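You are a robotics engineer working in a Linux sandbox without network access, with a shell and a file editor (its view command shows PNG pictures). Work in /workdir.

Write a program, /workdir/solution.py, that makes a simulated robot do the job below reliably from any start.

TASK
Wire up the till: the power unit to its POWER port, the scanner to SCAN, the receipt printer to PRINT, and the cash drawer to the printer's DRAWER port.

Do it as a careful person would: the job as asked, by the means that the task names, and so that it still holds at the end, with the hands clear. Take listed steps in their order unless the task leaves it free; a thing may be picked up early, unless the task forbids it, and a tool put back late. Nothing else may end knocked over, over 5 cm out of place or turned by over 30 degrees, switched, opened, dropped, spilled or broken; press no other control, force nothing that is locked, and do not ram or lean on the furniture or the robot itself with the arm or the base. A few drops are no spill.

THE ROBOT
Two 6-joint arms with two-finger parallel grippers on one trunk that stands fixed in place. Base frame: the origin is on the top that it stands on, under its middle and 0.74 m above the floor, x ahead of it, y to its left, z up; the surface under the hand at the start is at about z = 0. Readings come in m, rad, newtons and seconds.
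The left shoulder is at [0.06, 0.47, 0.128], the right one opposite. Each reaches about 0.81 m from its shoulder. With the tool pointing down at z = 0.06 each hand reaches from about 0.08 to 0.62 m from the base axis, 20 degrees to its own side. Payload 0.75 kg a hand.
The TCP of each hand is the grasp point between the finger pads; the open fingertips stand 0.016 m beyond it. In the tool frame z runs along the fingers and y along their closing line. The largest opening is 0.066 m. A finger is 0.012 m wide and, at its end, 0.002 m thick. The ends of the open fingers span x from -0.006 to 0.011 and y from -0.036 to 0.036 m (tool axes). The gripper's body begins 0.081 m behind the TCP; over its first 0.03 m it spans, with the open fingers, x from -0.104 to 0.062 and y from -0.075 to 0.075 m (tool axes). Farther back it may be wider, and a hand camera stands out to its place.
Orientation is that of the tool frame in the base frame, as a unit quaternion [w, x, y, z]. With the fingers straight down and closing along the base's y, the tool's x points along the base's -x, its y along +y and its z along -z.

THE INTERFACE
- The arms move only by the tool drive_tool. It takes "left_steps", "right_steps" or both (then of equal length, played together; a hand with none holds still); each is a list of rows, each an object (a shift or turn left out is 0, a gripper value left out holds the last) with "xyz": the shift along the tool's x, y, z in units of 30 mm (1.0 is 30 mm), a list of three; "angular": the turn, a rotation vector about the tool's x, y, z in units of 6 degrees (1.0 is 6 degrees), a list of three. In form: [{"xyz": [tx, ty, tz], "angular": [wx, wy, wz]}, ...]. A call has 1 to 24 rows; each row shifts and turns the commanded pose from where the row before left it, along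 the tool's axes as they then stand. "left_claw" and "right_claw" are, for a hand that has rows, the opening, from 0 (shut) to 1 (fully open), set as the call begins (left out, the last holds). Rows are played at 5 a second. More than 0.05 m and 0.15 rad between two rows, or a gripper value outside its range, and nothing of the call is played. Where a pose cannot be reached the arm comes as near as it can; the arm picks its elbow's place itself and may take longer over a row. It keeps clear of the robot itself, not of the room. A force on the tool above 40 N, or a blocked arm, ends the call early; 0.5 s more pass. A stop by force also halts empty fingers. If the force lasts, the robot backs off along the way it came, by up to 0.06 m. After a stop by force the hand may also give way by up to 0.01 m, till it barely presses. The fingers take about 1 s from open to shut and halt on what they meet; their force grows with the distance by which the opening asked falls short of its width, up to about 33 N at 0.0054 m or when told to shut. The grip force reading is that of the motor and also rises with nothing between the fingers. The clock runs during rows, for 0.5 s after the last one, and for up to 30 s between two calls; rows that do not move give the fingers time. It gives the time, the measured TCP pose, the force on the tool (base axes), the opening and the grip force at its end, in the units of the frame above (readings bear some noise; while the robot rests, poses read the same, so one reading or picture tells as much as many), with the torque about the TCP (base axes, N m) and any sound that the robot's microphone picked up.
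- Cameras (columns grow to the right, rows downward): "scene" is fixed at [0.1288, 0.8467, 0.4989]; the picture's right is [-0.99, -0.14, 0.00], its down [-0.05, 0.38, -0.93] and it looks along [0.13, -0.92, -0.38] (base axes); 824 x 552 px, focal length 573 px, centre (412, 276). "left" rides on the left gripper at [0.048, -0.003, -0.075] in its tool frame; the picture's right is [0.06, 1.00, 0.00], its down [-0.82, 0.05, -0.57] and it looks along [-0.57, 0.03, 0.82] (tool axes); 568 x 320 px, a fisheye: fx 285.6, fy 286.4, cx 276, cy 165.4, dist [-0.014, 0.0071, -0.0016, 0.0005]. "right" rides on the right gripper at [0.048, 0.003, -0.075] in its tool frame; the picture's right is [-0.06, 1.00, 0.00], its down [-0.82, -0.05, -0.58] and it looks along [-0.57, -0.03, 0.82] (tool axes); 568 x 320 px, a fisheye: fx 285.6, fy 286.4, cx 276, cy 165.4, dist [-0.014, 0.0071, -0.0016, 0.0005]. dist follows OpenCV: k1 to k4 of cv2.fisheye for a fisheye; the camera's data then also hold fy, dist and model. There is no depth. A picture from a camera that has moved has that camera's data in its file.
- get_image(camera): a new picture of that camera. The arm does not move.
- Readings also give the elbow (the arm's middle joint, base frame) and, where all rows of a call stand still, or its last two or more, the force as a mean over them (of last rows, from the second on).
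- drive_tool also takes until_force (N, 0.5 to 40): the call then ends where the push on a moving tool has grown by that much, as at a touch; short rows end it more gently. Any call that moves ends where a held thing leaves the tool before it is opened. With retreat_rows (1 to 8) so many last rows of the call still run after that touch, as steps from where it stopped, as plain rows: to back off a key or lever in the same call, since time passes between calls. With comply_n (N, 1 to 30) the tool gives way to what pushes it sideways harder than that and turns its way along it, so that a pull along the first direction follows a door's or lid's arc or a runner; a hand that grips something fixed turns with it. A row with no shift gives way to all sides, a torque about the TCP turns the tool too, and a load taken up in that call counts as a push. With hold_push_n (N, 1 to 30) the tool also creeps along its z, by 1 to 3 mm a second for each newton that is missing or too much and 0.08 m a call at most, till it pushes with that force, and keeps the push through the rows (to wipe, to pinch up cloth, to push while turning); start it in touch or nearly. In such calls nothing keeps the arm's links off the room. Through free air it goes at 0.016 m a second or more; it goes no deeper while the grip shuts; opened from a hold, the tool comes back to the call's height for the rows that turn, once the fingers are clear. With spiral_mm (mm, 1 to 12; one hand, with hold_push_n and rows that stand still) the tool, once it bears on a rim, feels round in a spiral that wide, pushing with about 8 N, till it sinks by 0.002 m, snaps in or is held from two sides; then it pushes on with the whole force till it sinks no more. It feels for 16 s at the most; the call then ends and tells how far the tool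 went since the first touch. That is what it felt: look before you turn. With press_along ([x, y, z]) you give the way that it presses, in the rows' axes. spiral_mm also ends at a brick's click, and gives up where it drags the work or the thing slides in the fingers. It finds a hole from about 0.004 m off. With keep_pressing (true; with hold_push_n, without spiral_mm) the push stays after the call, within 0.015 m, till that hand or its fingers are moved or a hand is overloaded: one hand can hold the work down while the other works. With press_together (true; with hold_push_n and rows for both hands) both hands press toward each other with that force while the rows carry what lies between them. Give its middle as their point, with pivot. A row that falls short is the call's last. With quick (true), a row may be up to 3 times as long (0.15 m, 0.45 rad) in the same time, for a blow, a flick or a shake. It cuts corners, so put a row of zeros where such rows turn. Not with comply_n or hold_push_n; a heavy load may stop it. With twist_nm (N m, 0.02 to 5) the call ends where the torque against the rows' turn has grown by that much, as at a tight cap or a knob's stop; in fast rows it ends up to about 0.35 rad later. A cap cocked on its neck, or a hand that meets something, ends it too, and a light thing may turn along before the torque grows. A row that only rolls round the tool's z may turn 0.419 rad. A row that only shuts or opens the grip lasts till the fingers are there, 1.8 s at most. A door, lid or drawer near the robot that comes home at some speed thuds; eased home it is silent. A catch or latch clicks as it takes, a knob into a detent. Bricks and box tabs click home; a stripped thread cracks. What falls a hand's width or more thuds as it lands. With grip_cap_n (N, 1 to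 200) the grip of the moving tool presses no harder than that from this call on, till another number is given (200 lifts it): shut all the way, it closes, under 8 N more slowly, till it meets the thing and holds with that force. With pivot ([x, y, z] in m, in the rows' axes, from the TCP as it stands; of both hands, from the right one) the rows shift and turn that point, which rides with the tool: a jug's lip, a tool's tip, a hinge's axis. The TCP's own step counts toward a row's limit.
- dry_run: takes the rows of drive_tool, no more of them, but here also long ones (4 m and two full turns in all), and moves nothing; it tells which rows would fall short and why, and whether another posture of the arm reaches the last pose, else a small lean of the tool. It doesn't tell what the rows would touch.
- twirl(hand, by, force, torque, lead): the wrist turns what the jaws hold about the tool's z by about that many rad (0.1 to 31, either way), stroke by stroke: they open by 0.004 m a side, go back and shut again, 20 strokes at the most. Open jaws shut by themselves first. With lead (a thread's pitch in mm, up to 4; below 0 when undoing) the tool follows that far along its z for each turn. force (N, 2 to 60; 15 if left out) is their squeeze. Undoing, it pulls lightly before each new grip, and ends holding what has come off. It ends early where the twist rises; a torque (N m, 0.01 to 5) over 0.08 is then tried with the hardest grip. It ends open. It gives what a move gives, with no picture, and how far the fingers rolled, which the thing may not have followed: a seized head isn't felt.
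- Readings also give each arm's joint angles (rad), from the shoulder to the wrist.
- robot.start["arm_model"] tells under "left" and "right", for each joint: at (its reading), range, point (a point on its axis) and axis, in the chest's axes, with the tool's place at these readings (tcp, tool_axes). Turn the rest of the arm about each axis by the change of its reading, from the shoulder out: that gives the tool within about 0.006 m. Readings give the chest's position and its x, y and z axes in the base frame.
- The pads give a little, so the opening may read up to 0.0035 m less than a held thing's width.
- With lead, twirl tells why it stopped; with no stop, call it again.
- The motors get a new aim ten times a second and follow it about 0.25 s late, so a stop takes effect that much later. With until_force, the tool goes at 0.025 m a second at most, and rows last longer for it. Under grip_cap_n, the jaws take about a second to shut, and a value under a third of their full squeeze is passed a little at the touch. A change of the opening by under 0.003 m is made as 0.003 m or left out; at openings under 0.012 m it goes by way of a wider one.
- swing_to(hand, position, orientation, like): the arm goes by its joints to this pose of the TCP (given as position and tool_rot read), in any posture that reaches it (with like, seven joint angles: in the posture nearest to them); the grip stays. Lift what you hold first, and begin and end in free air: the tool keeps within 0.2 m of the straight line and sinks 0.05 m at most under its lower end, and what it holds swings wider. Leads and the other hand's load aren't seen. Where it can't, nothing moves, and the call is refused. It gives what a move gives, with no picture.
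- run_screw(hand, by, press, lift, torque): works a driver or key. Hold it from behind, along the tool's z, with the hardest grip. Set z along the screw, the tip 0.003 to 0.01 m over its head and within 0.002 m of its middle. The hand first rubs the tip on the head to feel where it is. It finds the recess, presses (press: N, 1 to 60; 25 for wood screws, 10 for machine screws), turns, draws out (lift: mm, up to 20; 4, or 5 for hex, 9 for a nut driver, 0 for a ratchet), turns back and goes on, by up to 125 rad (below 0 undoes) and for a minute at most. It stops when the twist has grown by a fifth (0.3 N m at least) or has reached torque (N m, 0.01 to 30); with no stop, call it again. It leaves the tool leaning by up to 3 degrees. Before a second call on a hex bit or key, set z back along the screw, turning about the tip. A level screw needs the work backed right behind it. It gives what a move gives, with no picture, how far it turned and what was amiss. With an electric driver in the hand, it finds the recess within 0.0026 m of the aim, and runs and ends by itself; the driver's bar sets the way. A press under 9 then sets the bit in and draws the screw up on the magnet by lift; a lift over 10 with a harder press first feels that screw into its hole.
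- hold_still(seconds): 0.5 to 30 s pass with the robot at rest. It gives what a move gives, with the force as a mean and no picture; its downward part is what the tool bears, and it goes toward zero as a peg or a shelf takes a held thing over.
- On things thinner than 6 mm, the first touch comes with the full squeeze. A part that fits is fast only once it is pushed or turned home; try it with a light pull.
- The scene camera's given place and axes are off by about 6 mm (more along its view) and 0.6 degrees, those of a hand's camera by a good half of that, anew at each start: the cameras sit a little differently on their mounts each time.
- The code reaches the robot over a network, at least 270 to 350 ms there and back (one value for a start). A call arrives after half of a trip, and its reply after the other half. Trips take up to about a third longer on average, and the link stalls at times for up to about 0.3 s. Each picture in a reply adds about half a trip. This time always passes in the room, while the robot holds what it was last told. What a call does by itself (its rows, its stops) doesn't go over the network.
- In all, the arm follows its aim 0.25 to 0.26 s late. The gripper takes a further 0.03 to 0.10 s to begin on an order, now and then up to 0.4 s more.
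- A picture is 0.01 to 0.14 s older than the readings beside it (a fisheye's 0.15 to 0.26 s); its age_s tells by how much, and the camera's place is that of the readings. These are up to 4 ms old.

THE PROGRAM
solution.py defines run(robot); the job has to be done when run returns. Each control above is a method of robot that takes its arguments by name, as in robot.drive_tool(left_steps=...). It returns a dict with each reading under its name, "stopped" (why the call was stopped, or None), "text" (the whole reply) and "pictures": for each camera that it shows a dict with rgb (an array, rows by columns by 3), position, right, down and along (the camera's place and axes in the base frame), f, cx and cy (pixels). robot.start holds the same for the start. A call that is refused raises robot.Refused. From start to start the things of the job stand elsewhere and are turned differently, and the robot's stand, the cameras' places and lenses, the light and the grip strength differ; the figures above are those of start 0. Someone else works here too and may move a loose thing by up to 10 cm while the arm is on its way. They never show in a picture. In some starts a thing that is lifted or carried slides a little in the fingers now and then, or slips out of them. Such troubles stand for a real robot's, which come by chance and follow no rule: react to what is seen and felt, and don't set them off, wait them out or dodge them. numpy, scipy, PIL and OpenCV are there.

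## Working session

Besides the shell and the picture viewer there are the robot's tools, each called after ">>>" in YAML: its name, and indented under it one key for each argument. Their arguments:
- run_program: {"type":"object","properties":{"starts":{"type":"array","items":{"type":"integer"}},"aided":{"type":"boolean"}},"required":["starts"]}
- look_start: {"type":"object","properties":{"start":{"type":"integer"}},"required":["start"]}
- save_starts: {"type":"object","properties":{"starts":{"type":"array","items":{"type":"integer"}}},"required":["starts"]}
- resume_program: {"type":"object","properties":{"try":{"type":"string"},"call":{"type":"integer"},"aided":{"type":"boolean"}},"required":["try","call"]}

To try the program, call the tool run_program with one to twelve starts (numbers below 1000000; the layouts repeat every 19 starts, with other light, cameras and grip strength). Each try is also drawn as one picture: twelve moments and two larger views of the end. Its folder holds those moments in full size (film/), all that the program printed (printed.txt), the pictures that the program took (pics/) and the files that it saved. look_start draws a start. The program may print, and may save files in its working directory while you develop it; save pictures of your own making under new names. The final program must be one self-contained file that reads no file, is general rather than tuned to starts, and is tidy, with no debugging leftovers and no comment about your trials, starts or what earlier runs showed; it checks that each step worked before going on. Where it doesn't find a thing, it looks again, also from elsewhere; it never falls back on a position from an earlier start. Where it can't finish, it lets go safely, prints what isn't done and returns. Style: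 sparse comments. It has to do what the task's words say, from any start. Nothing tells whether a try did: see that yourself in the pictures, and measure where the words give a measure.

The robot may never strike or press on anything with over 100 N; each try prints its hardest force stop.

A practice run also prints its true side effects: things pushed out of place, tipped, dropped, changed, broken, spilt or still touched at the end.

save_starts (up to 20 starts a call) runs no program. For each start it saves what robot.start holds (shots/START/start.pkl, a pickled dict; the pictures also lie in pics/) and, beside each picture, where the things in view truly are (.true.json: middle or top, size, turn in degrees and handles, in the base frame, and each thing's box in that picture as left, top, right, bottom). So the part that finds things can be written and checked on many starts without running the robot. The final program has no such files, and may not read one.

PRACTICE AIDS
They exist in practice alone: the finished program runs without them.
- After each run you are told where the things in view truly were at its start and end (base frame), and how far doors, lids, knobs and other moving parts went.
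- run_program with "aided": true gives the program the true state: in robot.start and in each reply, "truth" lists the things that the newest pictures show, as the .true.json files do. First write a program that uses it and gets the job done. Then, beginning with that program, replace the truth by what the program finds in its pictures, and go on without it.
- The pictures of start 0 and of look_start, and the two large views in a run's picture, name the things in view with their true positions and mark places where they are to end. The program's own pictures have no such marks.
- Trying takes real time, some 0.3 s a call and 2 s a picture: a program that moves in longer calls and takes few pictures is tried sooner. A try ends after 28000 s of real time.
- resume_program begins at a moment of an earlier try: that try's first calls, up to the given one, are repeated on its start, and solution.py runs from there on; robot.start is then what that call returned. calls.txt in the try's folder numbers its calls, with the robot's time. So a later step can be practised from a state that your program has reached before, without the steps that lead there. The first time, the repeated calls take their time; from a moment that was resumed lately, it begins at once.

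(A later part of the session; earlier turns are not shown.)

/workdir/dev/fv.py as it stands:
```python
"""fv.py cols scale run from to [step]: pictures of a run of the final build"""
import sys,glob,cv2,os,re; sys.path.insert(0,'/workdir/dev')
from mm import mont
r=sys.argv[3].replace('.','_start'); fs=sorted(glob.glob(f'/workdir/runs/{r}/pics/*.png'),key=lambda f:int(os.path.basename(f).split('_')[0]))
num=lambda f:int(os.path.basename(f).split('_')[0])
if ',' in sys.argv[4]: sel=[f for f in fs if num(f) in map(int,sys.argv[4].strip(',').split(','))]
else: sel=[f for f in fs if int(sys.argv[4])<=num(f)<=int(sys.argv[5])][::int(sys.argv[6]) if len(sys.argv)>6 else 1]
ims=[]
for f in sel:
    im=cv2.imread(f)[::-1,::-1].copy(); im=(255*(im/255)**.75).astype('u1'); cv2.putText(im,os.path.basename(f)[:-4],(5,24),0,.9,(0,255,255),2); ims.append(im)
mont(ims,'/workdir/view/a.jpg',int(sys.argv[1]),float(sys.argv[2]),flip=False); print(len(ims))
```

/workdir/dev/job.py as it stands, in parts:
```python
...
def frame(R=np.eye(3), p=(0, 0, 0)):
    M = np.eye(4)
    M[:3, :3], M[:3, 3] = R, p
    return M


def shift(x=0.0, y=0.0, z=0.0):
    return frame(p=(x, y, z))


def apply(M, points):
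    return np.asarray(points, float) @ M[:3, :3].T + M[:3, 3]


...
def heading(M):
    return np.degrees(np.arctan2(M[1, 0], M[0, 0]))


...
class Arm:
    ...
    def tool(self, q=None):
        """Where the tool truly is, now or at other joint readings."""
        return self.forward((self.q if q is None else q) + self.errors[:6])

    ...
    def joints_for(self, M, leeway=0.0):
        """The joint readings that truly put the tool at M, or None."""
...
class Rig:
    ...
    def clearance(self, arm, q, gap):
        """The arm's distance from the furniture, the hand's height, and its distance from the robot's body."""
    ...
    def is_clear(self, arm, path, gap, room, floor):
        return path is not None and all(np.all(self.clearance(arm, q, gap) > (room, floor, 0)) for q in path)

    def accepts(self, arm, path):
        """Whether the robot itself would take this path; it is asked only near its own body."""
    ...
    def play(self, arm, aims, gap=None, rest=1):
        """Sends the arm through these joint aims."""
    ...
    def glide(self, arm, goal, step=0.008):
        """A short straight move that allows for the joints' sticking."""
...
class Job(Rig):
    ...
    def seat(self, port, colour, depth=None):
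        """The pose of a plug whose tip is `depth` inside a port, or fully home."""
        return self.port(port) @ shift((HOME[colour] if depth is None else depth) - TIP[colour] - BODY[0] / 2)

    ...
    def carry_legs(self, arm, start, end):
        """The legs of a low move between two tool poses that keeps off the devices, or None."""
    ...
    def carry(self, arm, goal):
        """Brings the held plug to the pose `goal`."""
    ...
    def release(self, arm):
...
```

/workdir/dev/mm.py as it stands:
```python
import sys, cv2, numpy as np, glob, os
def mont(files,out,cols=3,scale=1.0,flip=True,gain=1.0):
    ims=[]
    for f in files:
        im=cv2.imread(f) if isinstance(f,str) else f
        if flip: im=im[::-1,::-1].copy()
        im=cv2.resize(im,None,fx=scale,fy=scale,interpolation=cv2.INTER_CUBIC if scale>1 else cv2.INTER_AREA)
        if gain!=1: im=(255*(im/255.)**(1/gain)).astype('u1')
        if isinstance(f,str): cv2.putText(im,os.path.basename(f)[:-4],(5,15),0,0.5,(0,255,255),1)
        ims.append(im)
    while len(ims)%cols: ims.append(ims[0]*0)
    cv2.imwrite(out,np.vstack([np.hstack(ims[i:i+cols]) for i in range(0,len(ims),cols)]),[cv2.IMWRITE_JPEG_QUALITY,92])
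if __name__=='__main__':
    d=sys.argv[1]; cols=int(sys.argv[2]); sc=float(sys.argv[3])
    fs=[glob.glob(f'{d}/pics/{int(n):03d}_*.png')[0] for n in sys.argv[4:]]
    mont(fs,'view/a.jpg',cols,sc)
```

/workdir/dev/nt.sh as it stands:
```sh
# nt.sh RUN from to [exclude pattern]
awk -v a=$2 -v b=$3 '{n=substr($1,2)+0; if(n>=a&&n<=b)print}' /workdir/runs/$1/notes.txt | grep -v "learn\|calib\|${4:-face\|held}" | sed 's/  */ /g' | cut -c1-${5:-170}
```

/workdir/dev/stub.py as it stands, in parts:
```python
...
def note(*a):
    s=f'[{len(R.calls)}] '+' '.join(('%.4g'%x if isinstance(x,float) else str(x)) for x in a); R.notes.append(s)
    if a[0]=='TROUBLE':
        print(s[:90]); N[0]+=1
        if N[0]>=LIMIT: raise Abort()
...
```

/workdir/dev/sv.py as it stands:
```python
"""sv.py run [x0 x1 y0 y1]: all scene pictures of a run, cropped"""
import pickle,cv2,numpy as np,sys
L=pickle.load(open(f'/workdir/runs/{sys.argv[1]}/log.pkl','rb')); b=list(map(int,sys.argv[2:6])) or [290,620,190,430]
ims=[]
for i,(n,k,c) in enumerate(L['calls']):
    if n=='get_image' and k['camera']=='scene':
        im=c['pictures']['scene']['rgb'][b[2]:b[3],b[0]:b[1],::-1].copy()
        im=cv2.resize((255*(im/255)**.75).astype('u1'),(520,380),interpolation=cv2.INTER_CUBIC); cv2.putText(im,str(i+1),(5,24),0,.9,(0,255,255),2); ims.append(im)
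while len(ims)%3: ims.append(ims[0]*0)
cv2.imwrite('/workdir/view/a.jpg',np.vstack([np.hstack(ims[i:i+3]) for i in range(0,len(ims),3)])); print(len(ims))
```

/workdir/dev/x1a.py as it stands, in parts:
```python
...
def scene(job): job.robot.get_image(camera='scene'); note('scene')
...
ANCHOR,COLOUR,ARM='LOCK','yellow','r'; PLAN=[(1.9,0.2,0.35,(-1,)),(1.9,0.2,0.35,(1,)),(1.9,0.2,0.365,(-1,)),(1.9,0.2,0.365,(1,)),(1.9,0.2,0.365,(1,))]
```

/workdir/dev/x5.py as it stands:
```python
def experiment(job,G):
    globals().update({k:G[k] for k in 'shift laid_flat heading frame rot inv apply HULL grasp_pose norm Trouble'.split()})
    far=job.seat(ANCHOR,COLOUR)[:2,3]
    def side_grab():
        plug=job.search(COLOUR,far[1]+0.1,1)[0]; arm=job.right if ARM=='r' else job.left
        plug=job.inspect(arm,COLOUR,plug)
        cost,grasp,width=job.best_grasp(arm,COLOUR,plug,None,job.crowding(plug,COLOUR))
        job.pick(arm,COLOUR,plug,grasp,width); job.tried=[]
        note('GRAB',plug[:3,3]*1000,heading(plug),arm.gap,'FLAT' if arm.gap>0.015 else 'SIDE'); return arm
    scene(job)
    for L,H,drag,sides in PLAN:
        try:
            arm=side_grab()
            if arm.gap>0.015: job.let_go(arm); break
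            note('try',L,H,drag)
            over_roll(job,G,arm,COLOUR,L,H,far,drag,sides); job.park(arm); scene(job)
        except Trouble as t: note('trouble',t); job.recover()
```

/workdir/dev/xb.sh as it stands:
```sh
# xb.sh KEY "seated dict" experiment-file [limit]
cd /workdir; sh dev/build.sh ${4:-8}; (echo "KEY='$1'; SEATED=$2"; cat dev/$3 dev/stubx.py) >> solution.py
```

```bash
cd /workdir/dev && r=$(ls ../runs | tail -1); sh nt.sh $r 0 900 'face\|held\|tip\|press\|descent\|hover\|scene' 150; python3 sv.py $r
```

```text
[23] gap 0.0138
[24] GRAB [ 229.4 -172.7 6.8] -168 0.0138 SIDE
[24] try 1.9 0.2 0.35
[26] SPOT 1.621 [101.1 -8.5 7.5] 130 -1
[32] top [-0.4 0.3 1.1]
[35] down [ 98.6 -14.9 18.4] [-0.5 -0.8 -3.2]
[64] gap 0.0138
[65] GRAB [108.2 -16.3 6.8] 132.1 0.0138 SIDE
[65] try 1.9 0.2 0.35
[65] SPOT 2.398 [ 11.5 -149.9 7.5] 100 1
[70] top [0.7 0.4 1.9]
[73] down [ 12.7 -150.7 17.5] [1.4 0.8 1.7]
[102] gap 0.0138
[103] GRAB [ 1.4 -157.6 6.8] 122.3 0.0138 SIDE
[103] try 1.9 0.2 0.365
[105] SPOT 2.33 [209.9 71.5 7.5] 110 -1
[110] top [-0.5 -0.1 1.2]
[113] down [208.1 67.3 15.1] [ 0.7 -0.4 -2. ]
[134] gap 0.0138
[135] GRAB [220.1 56.1 8.2] 105.3 0.0138 SIDE
[135] try 1.9 0.2 0.365
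[137] SPOT 2.355 [ 60.6 -35.3 7.5] 100 1
[143] top [-0.1 -0.7 0.7]
[146] down [ 61.4 -38.2 17.3] [ 0.7 0.2 -0.5]
[179] gap 0.0138
[180] GRAB [ 61.6 -49. 5.7] 134.6 0.0138 SIDE
[180] try 1.9 0.2 0.365
[182] SPOT 1.842 [ 60.6 -35.3 7.5] 100 1
[188] top [0.9 0.1 0.6]
[191] trouble stopped in row 5 (right hand): the force on the tool passed its limit at 47 N (the readings are from after the stop); the commanded pose
12
```

View /workdir/view/a.jpg

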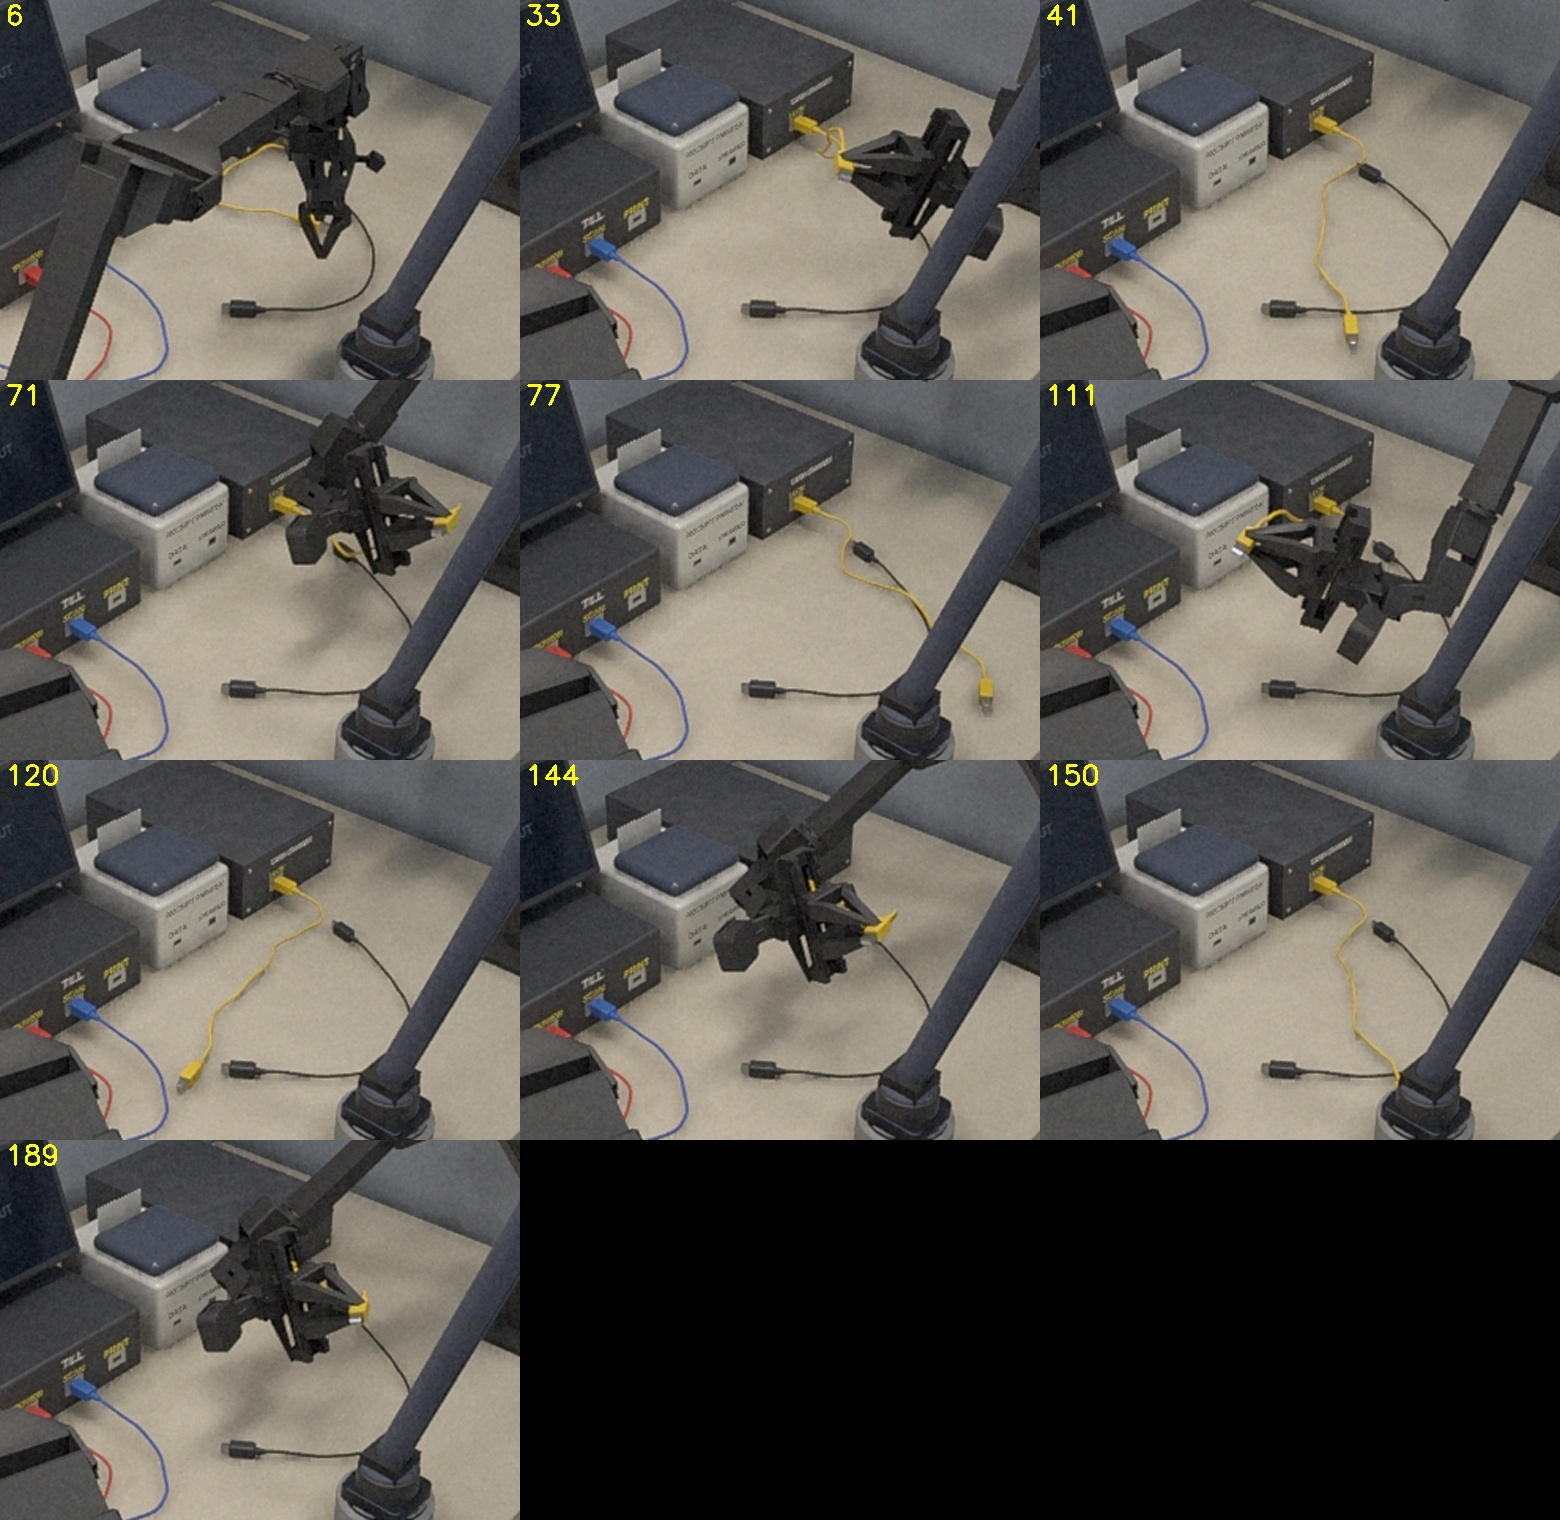

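```bash
cd /workdir/dev && python3 fv.py 4 0.7 036.189 486 545
```

```text
16
```

View /workdir/view/a.jpg

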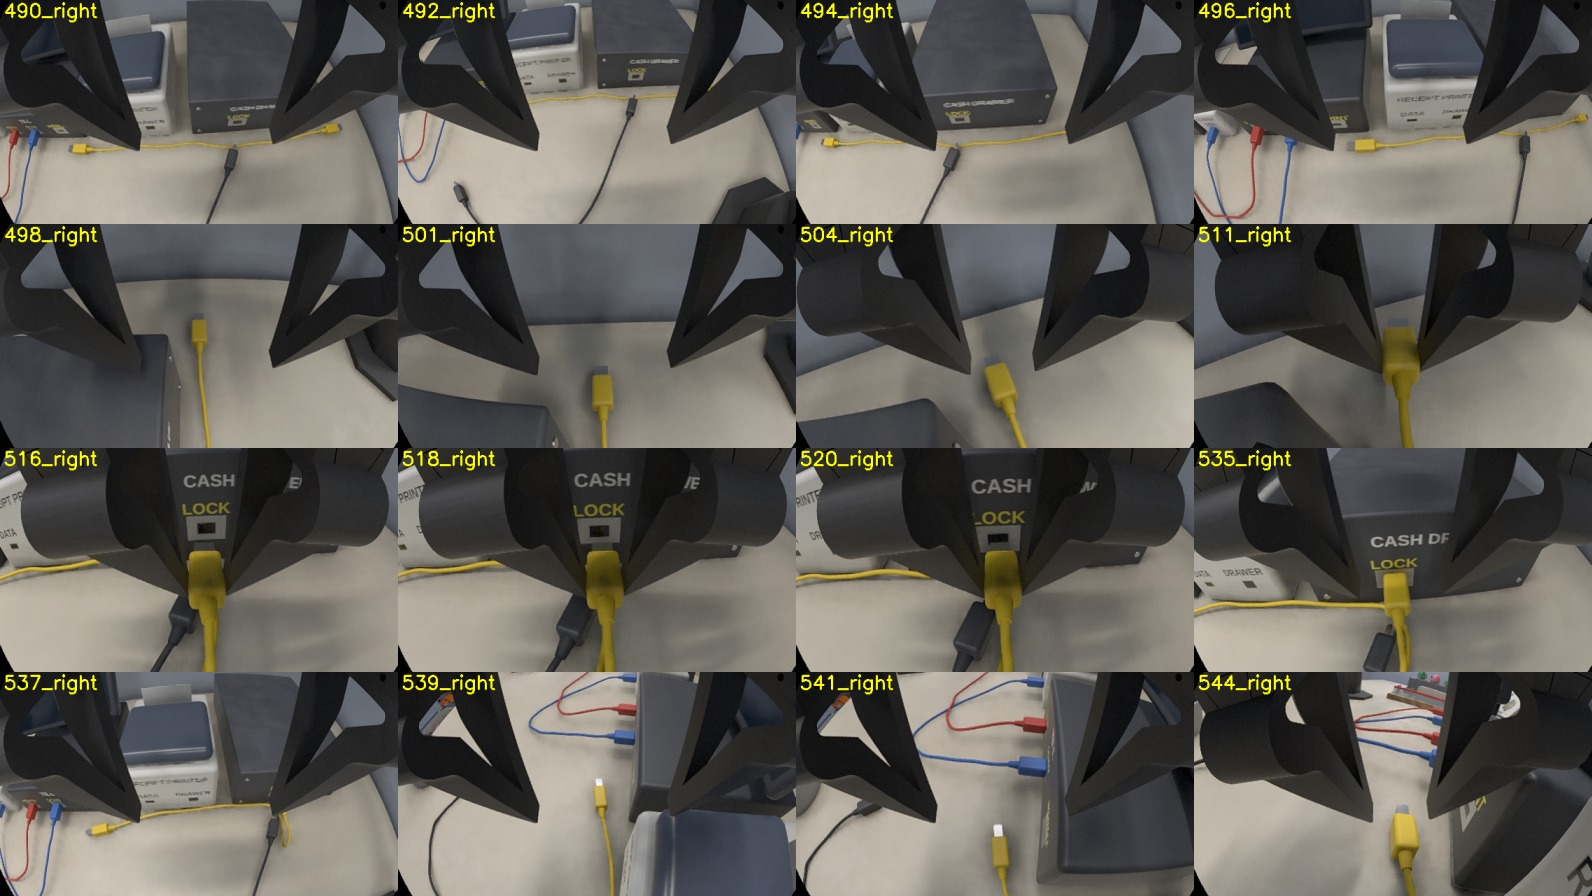

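```bash
cd /workdir/dev && cat > x6.py <<'EOF'
def over_roll(job,G,arm,colour,L,H,far,pull,sides):
    plug=arm.tool()@arm.held; root=apply(job.seat(ANCHOR,colour),(-0.03,0,0))
    spots=[]
    for b,t,side in itertools.product(range(90,271,10),(0,20,-20,40,-40),sides):
        ray=frame(rot(2,np.radians(b)),(*root[:2],0.0075))
        def at(z,a,drag=0.35,ray=ray,t=t): return ray@shift(np.sqrt(drag**2-(z-0.025)**2),0,z)@frame(rot(2,np.radians(t)))@shift(0.03)@frame(rot(0,a))
        spots.append((3*norm(at(0,0)[:2,3]-plug[:2,3])+abs(t)/40+abs(b-180)/50,at,side))
    for cost,at,side in sorted(spots,key=lambda s:s[0]):
        way=np.vstack([np.linspace(a,b,8) for a,b in (((0.02,0,.35),(H,0.8,.35)),((H,0.8,.35),(H,L,.35)),((H,L,.365),(H,L,.407)),((H,L,.37),(0.03,0.95,.37)))])
        path=[arm.joints_for(at(z,side*a,d)@inv(arm.held)) for z,a,d in way]
        if any(q is None for q in path) or abs(np.diff(path,axis=0)).max()>0.6: continue
        if job.is_clear(arm,path,0.027,0.04,0.008) and job.accepts(arm,path) and job.carry_legs(arm,arm.tool(arm.aim),at(0.02,0)@inv(arm.held)):
            spot=at(0,0); note('SPOT',cost,spot[:3,3]*1000,heading(spot),side); job.carry(arm,at(0.02,0))
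            job.play(arm,path[:16],rest=2)
            for q in path[16:24]:
                job.play(arm,[q],rest=1); note('taut',norm(apply(arm.tool()@arm.held,(-0.03,0,0))-root),arm.force)
                if norm(arm.force[:2])>pull: break
            scene(job); job.play(arm,path[24:]); break
    else: note('no spot')
    lowest=min(apply(arm.tool()@arm.held,HULL)[:,2].min(),job.clearance(arm,arm.q,0.027)[1])
    job.glide(arm,shift(z=0.002-lowest)@arm.tool())
    note('down',(arm.tool()@arm.held)[:3,3]*1000,arm.force)
    job.release(arm)
EOF
(cat x2.py x3.py x4.py x5.py x6.py; echo "ANCHOR,COLOUR,ARM='LOCK','yellow','r'; PLAN=[(1.8,0.12,5,(-1,)),(1.8,0.12,5,(1,)),(1.8,0.12,10,(-1,)),(1.8,0.12,10,(1,)),(1.8,0.12,10,(-1,))]") > x1a.py; sh xb.sh 189 "dict(OUT='red',POWER='red',SCANNER='blue',SCAN='blue',LOCK='yellow')" x1a.py
```

```text
(no output)
```

>>> resume_program:
  try: "036_start189"
  call: 745

```text
start 189: the program crashed; ended at 1730 s after 222 calls; force stops 2, the hardest at 50 N; side effects: wj yellow lead a is still touched; picture: runs/045_start189/film.png
truly, at the start (base frame, m): red lead middle [0.306, 0.09, 0.004]; red plug middle [0.287, 0.311, 0.008], turned -6.0 degrees; red plug middle [0.354, -0.129, 0.008], turned -176.0 degrees; yellow lead middle [0.361, -0.259, 0.003]; yellow plug middle [0.358, -0.033, 0.008], turned 1.0 degrees; yellow plug middle [0.364, -0.485, 0.008], turned -179.0 degrees; blue lead middle [0.324, 0.097, 0.003]; blue plug middle [0.347, 0.317, 0.008], turned 0.0 degrees; blue plug middle [0.31, -0.124, 0.008], turned -171.0 degrees; black lead middle [0.321, -0.13, 0.004]; black plug middle [0.346, 0.093, 0.008], turned -6.0 degrees; black plug middle [0.295, -0.353, 0.008], turned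 172.0 degrees
truly, at the end (base frame, m): red lead middle [0.267, 0.249, 0.014]; red plug middle [0.366, 0.385, 0.032], turned -90.0 degrees; red plug middle [0.367, 0.145, 0.032], turned -89.0 degrees; yellow lead middle [0.216, -0.167, 0.015]; yellow plug middle [0.066, -0.017, 0.047], turned 55.0 degrees; yellow plug middle [0.369, -0.299, 0.032], turned -92.0 degrees; blue lead middle [0.256, 0.161, 0.015]; blue plug middle [0.367, 0.27, 0.032], turned -89.0 degrees; blue plug middle [0.367, 0.075, 0.032], turned -89.0 degrees; black lead middle [0.125, -0.163, 0.005]; black plug middle [0.18, 0.008, 0.009], turned 168.0 degrees; black plug middle [0.26, -0.278, 0.009], turned 122.0 degrees; front fence middle [0.338, 0.594, 0.029], turned 0.0 degrees; lane divider middle [0.368, 0.642, 0.038], turned -90.0 degrees; fittings block middle [0.338, 0.642, 0.01], turned -90.0 degrees; price ticket middle [0.263, 0.66, 0.03], turned -90.0 degrees
Traceback (most recent call last):
  File "solution.py", line 200, in run
    experiment(job,G)
    ~~~~~~~~~~^^^^^^^
  File "solution.py", line 147, in experiment
    arm=side_grab()
  File "solution.py", line 139, in side_grab
    plug=job.search(COLOUR,far[1]+0.1,1)[0]; arm=job.right if ARM=='r' else job.left
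         ~~~~~~~~~~~~~~~~~~~~~~~~~~~~~~~^^^
IndexError: list index out of range
```

```bash
cd /workdir/dev && r=$(ls ../runs | tail -1); sh nt.sh $r 0 900 'face\|held\|tip\|press\|descent\|hover\|scene' 150; python3 sv.py $r
```

```text
[23] gap 0.0138
[24] GRAB [ 229.5 -172.7 7.1] -168 0.0138 SIDE
[24] try 1.8 0.12 5
[26] SPOT 1.919 [ 62.3 -48.5 7.5] 120 -1
[33] taut 0.36 [ 2.6 -2.4 1.5]
[34] taut 0.3666 [ 1.6 -2.6 1.8]
[35] taut 0.3715 [ 2.5 -3. 1.1]
[36] taut 0.3769 [ 2.4 -2.6 2.6]
[37] taut 0.382 [ 2.1 -2.9 1.9]
[38] taut 0.3871 [ 2.4 -3.3 2.3]
[39] taut 0.3908 [ 3.6 -3.4 1.3]
[40] taut 0.393 [ 5.4 -7.9 3. ]
[42] trouble stopped in row 10 (right hand): the force on the tool passed its limit at 42 N (the readings are from after the stop) (hand on the robot'
[160] trouble the plug has moved
3
```

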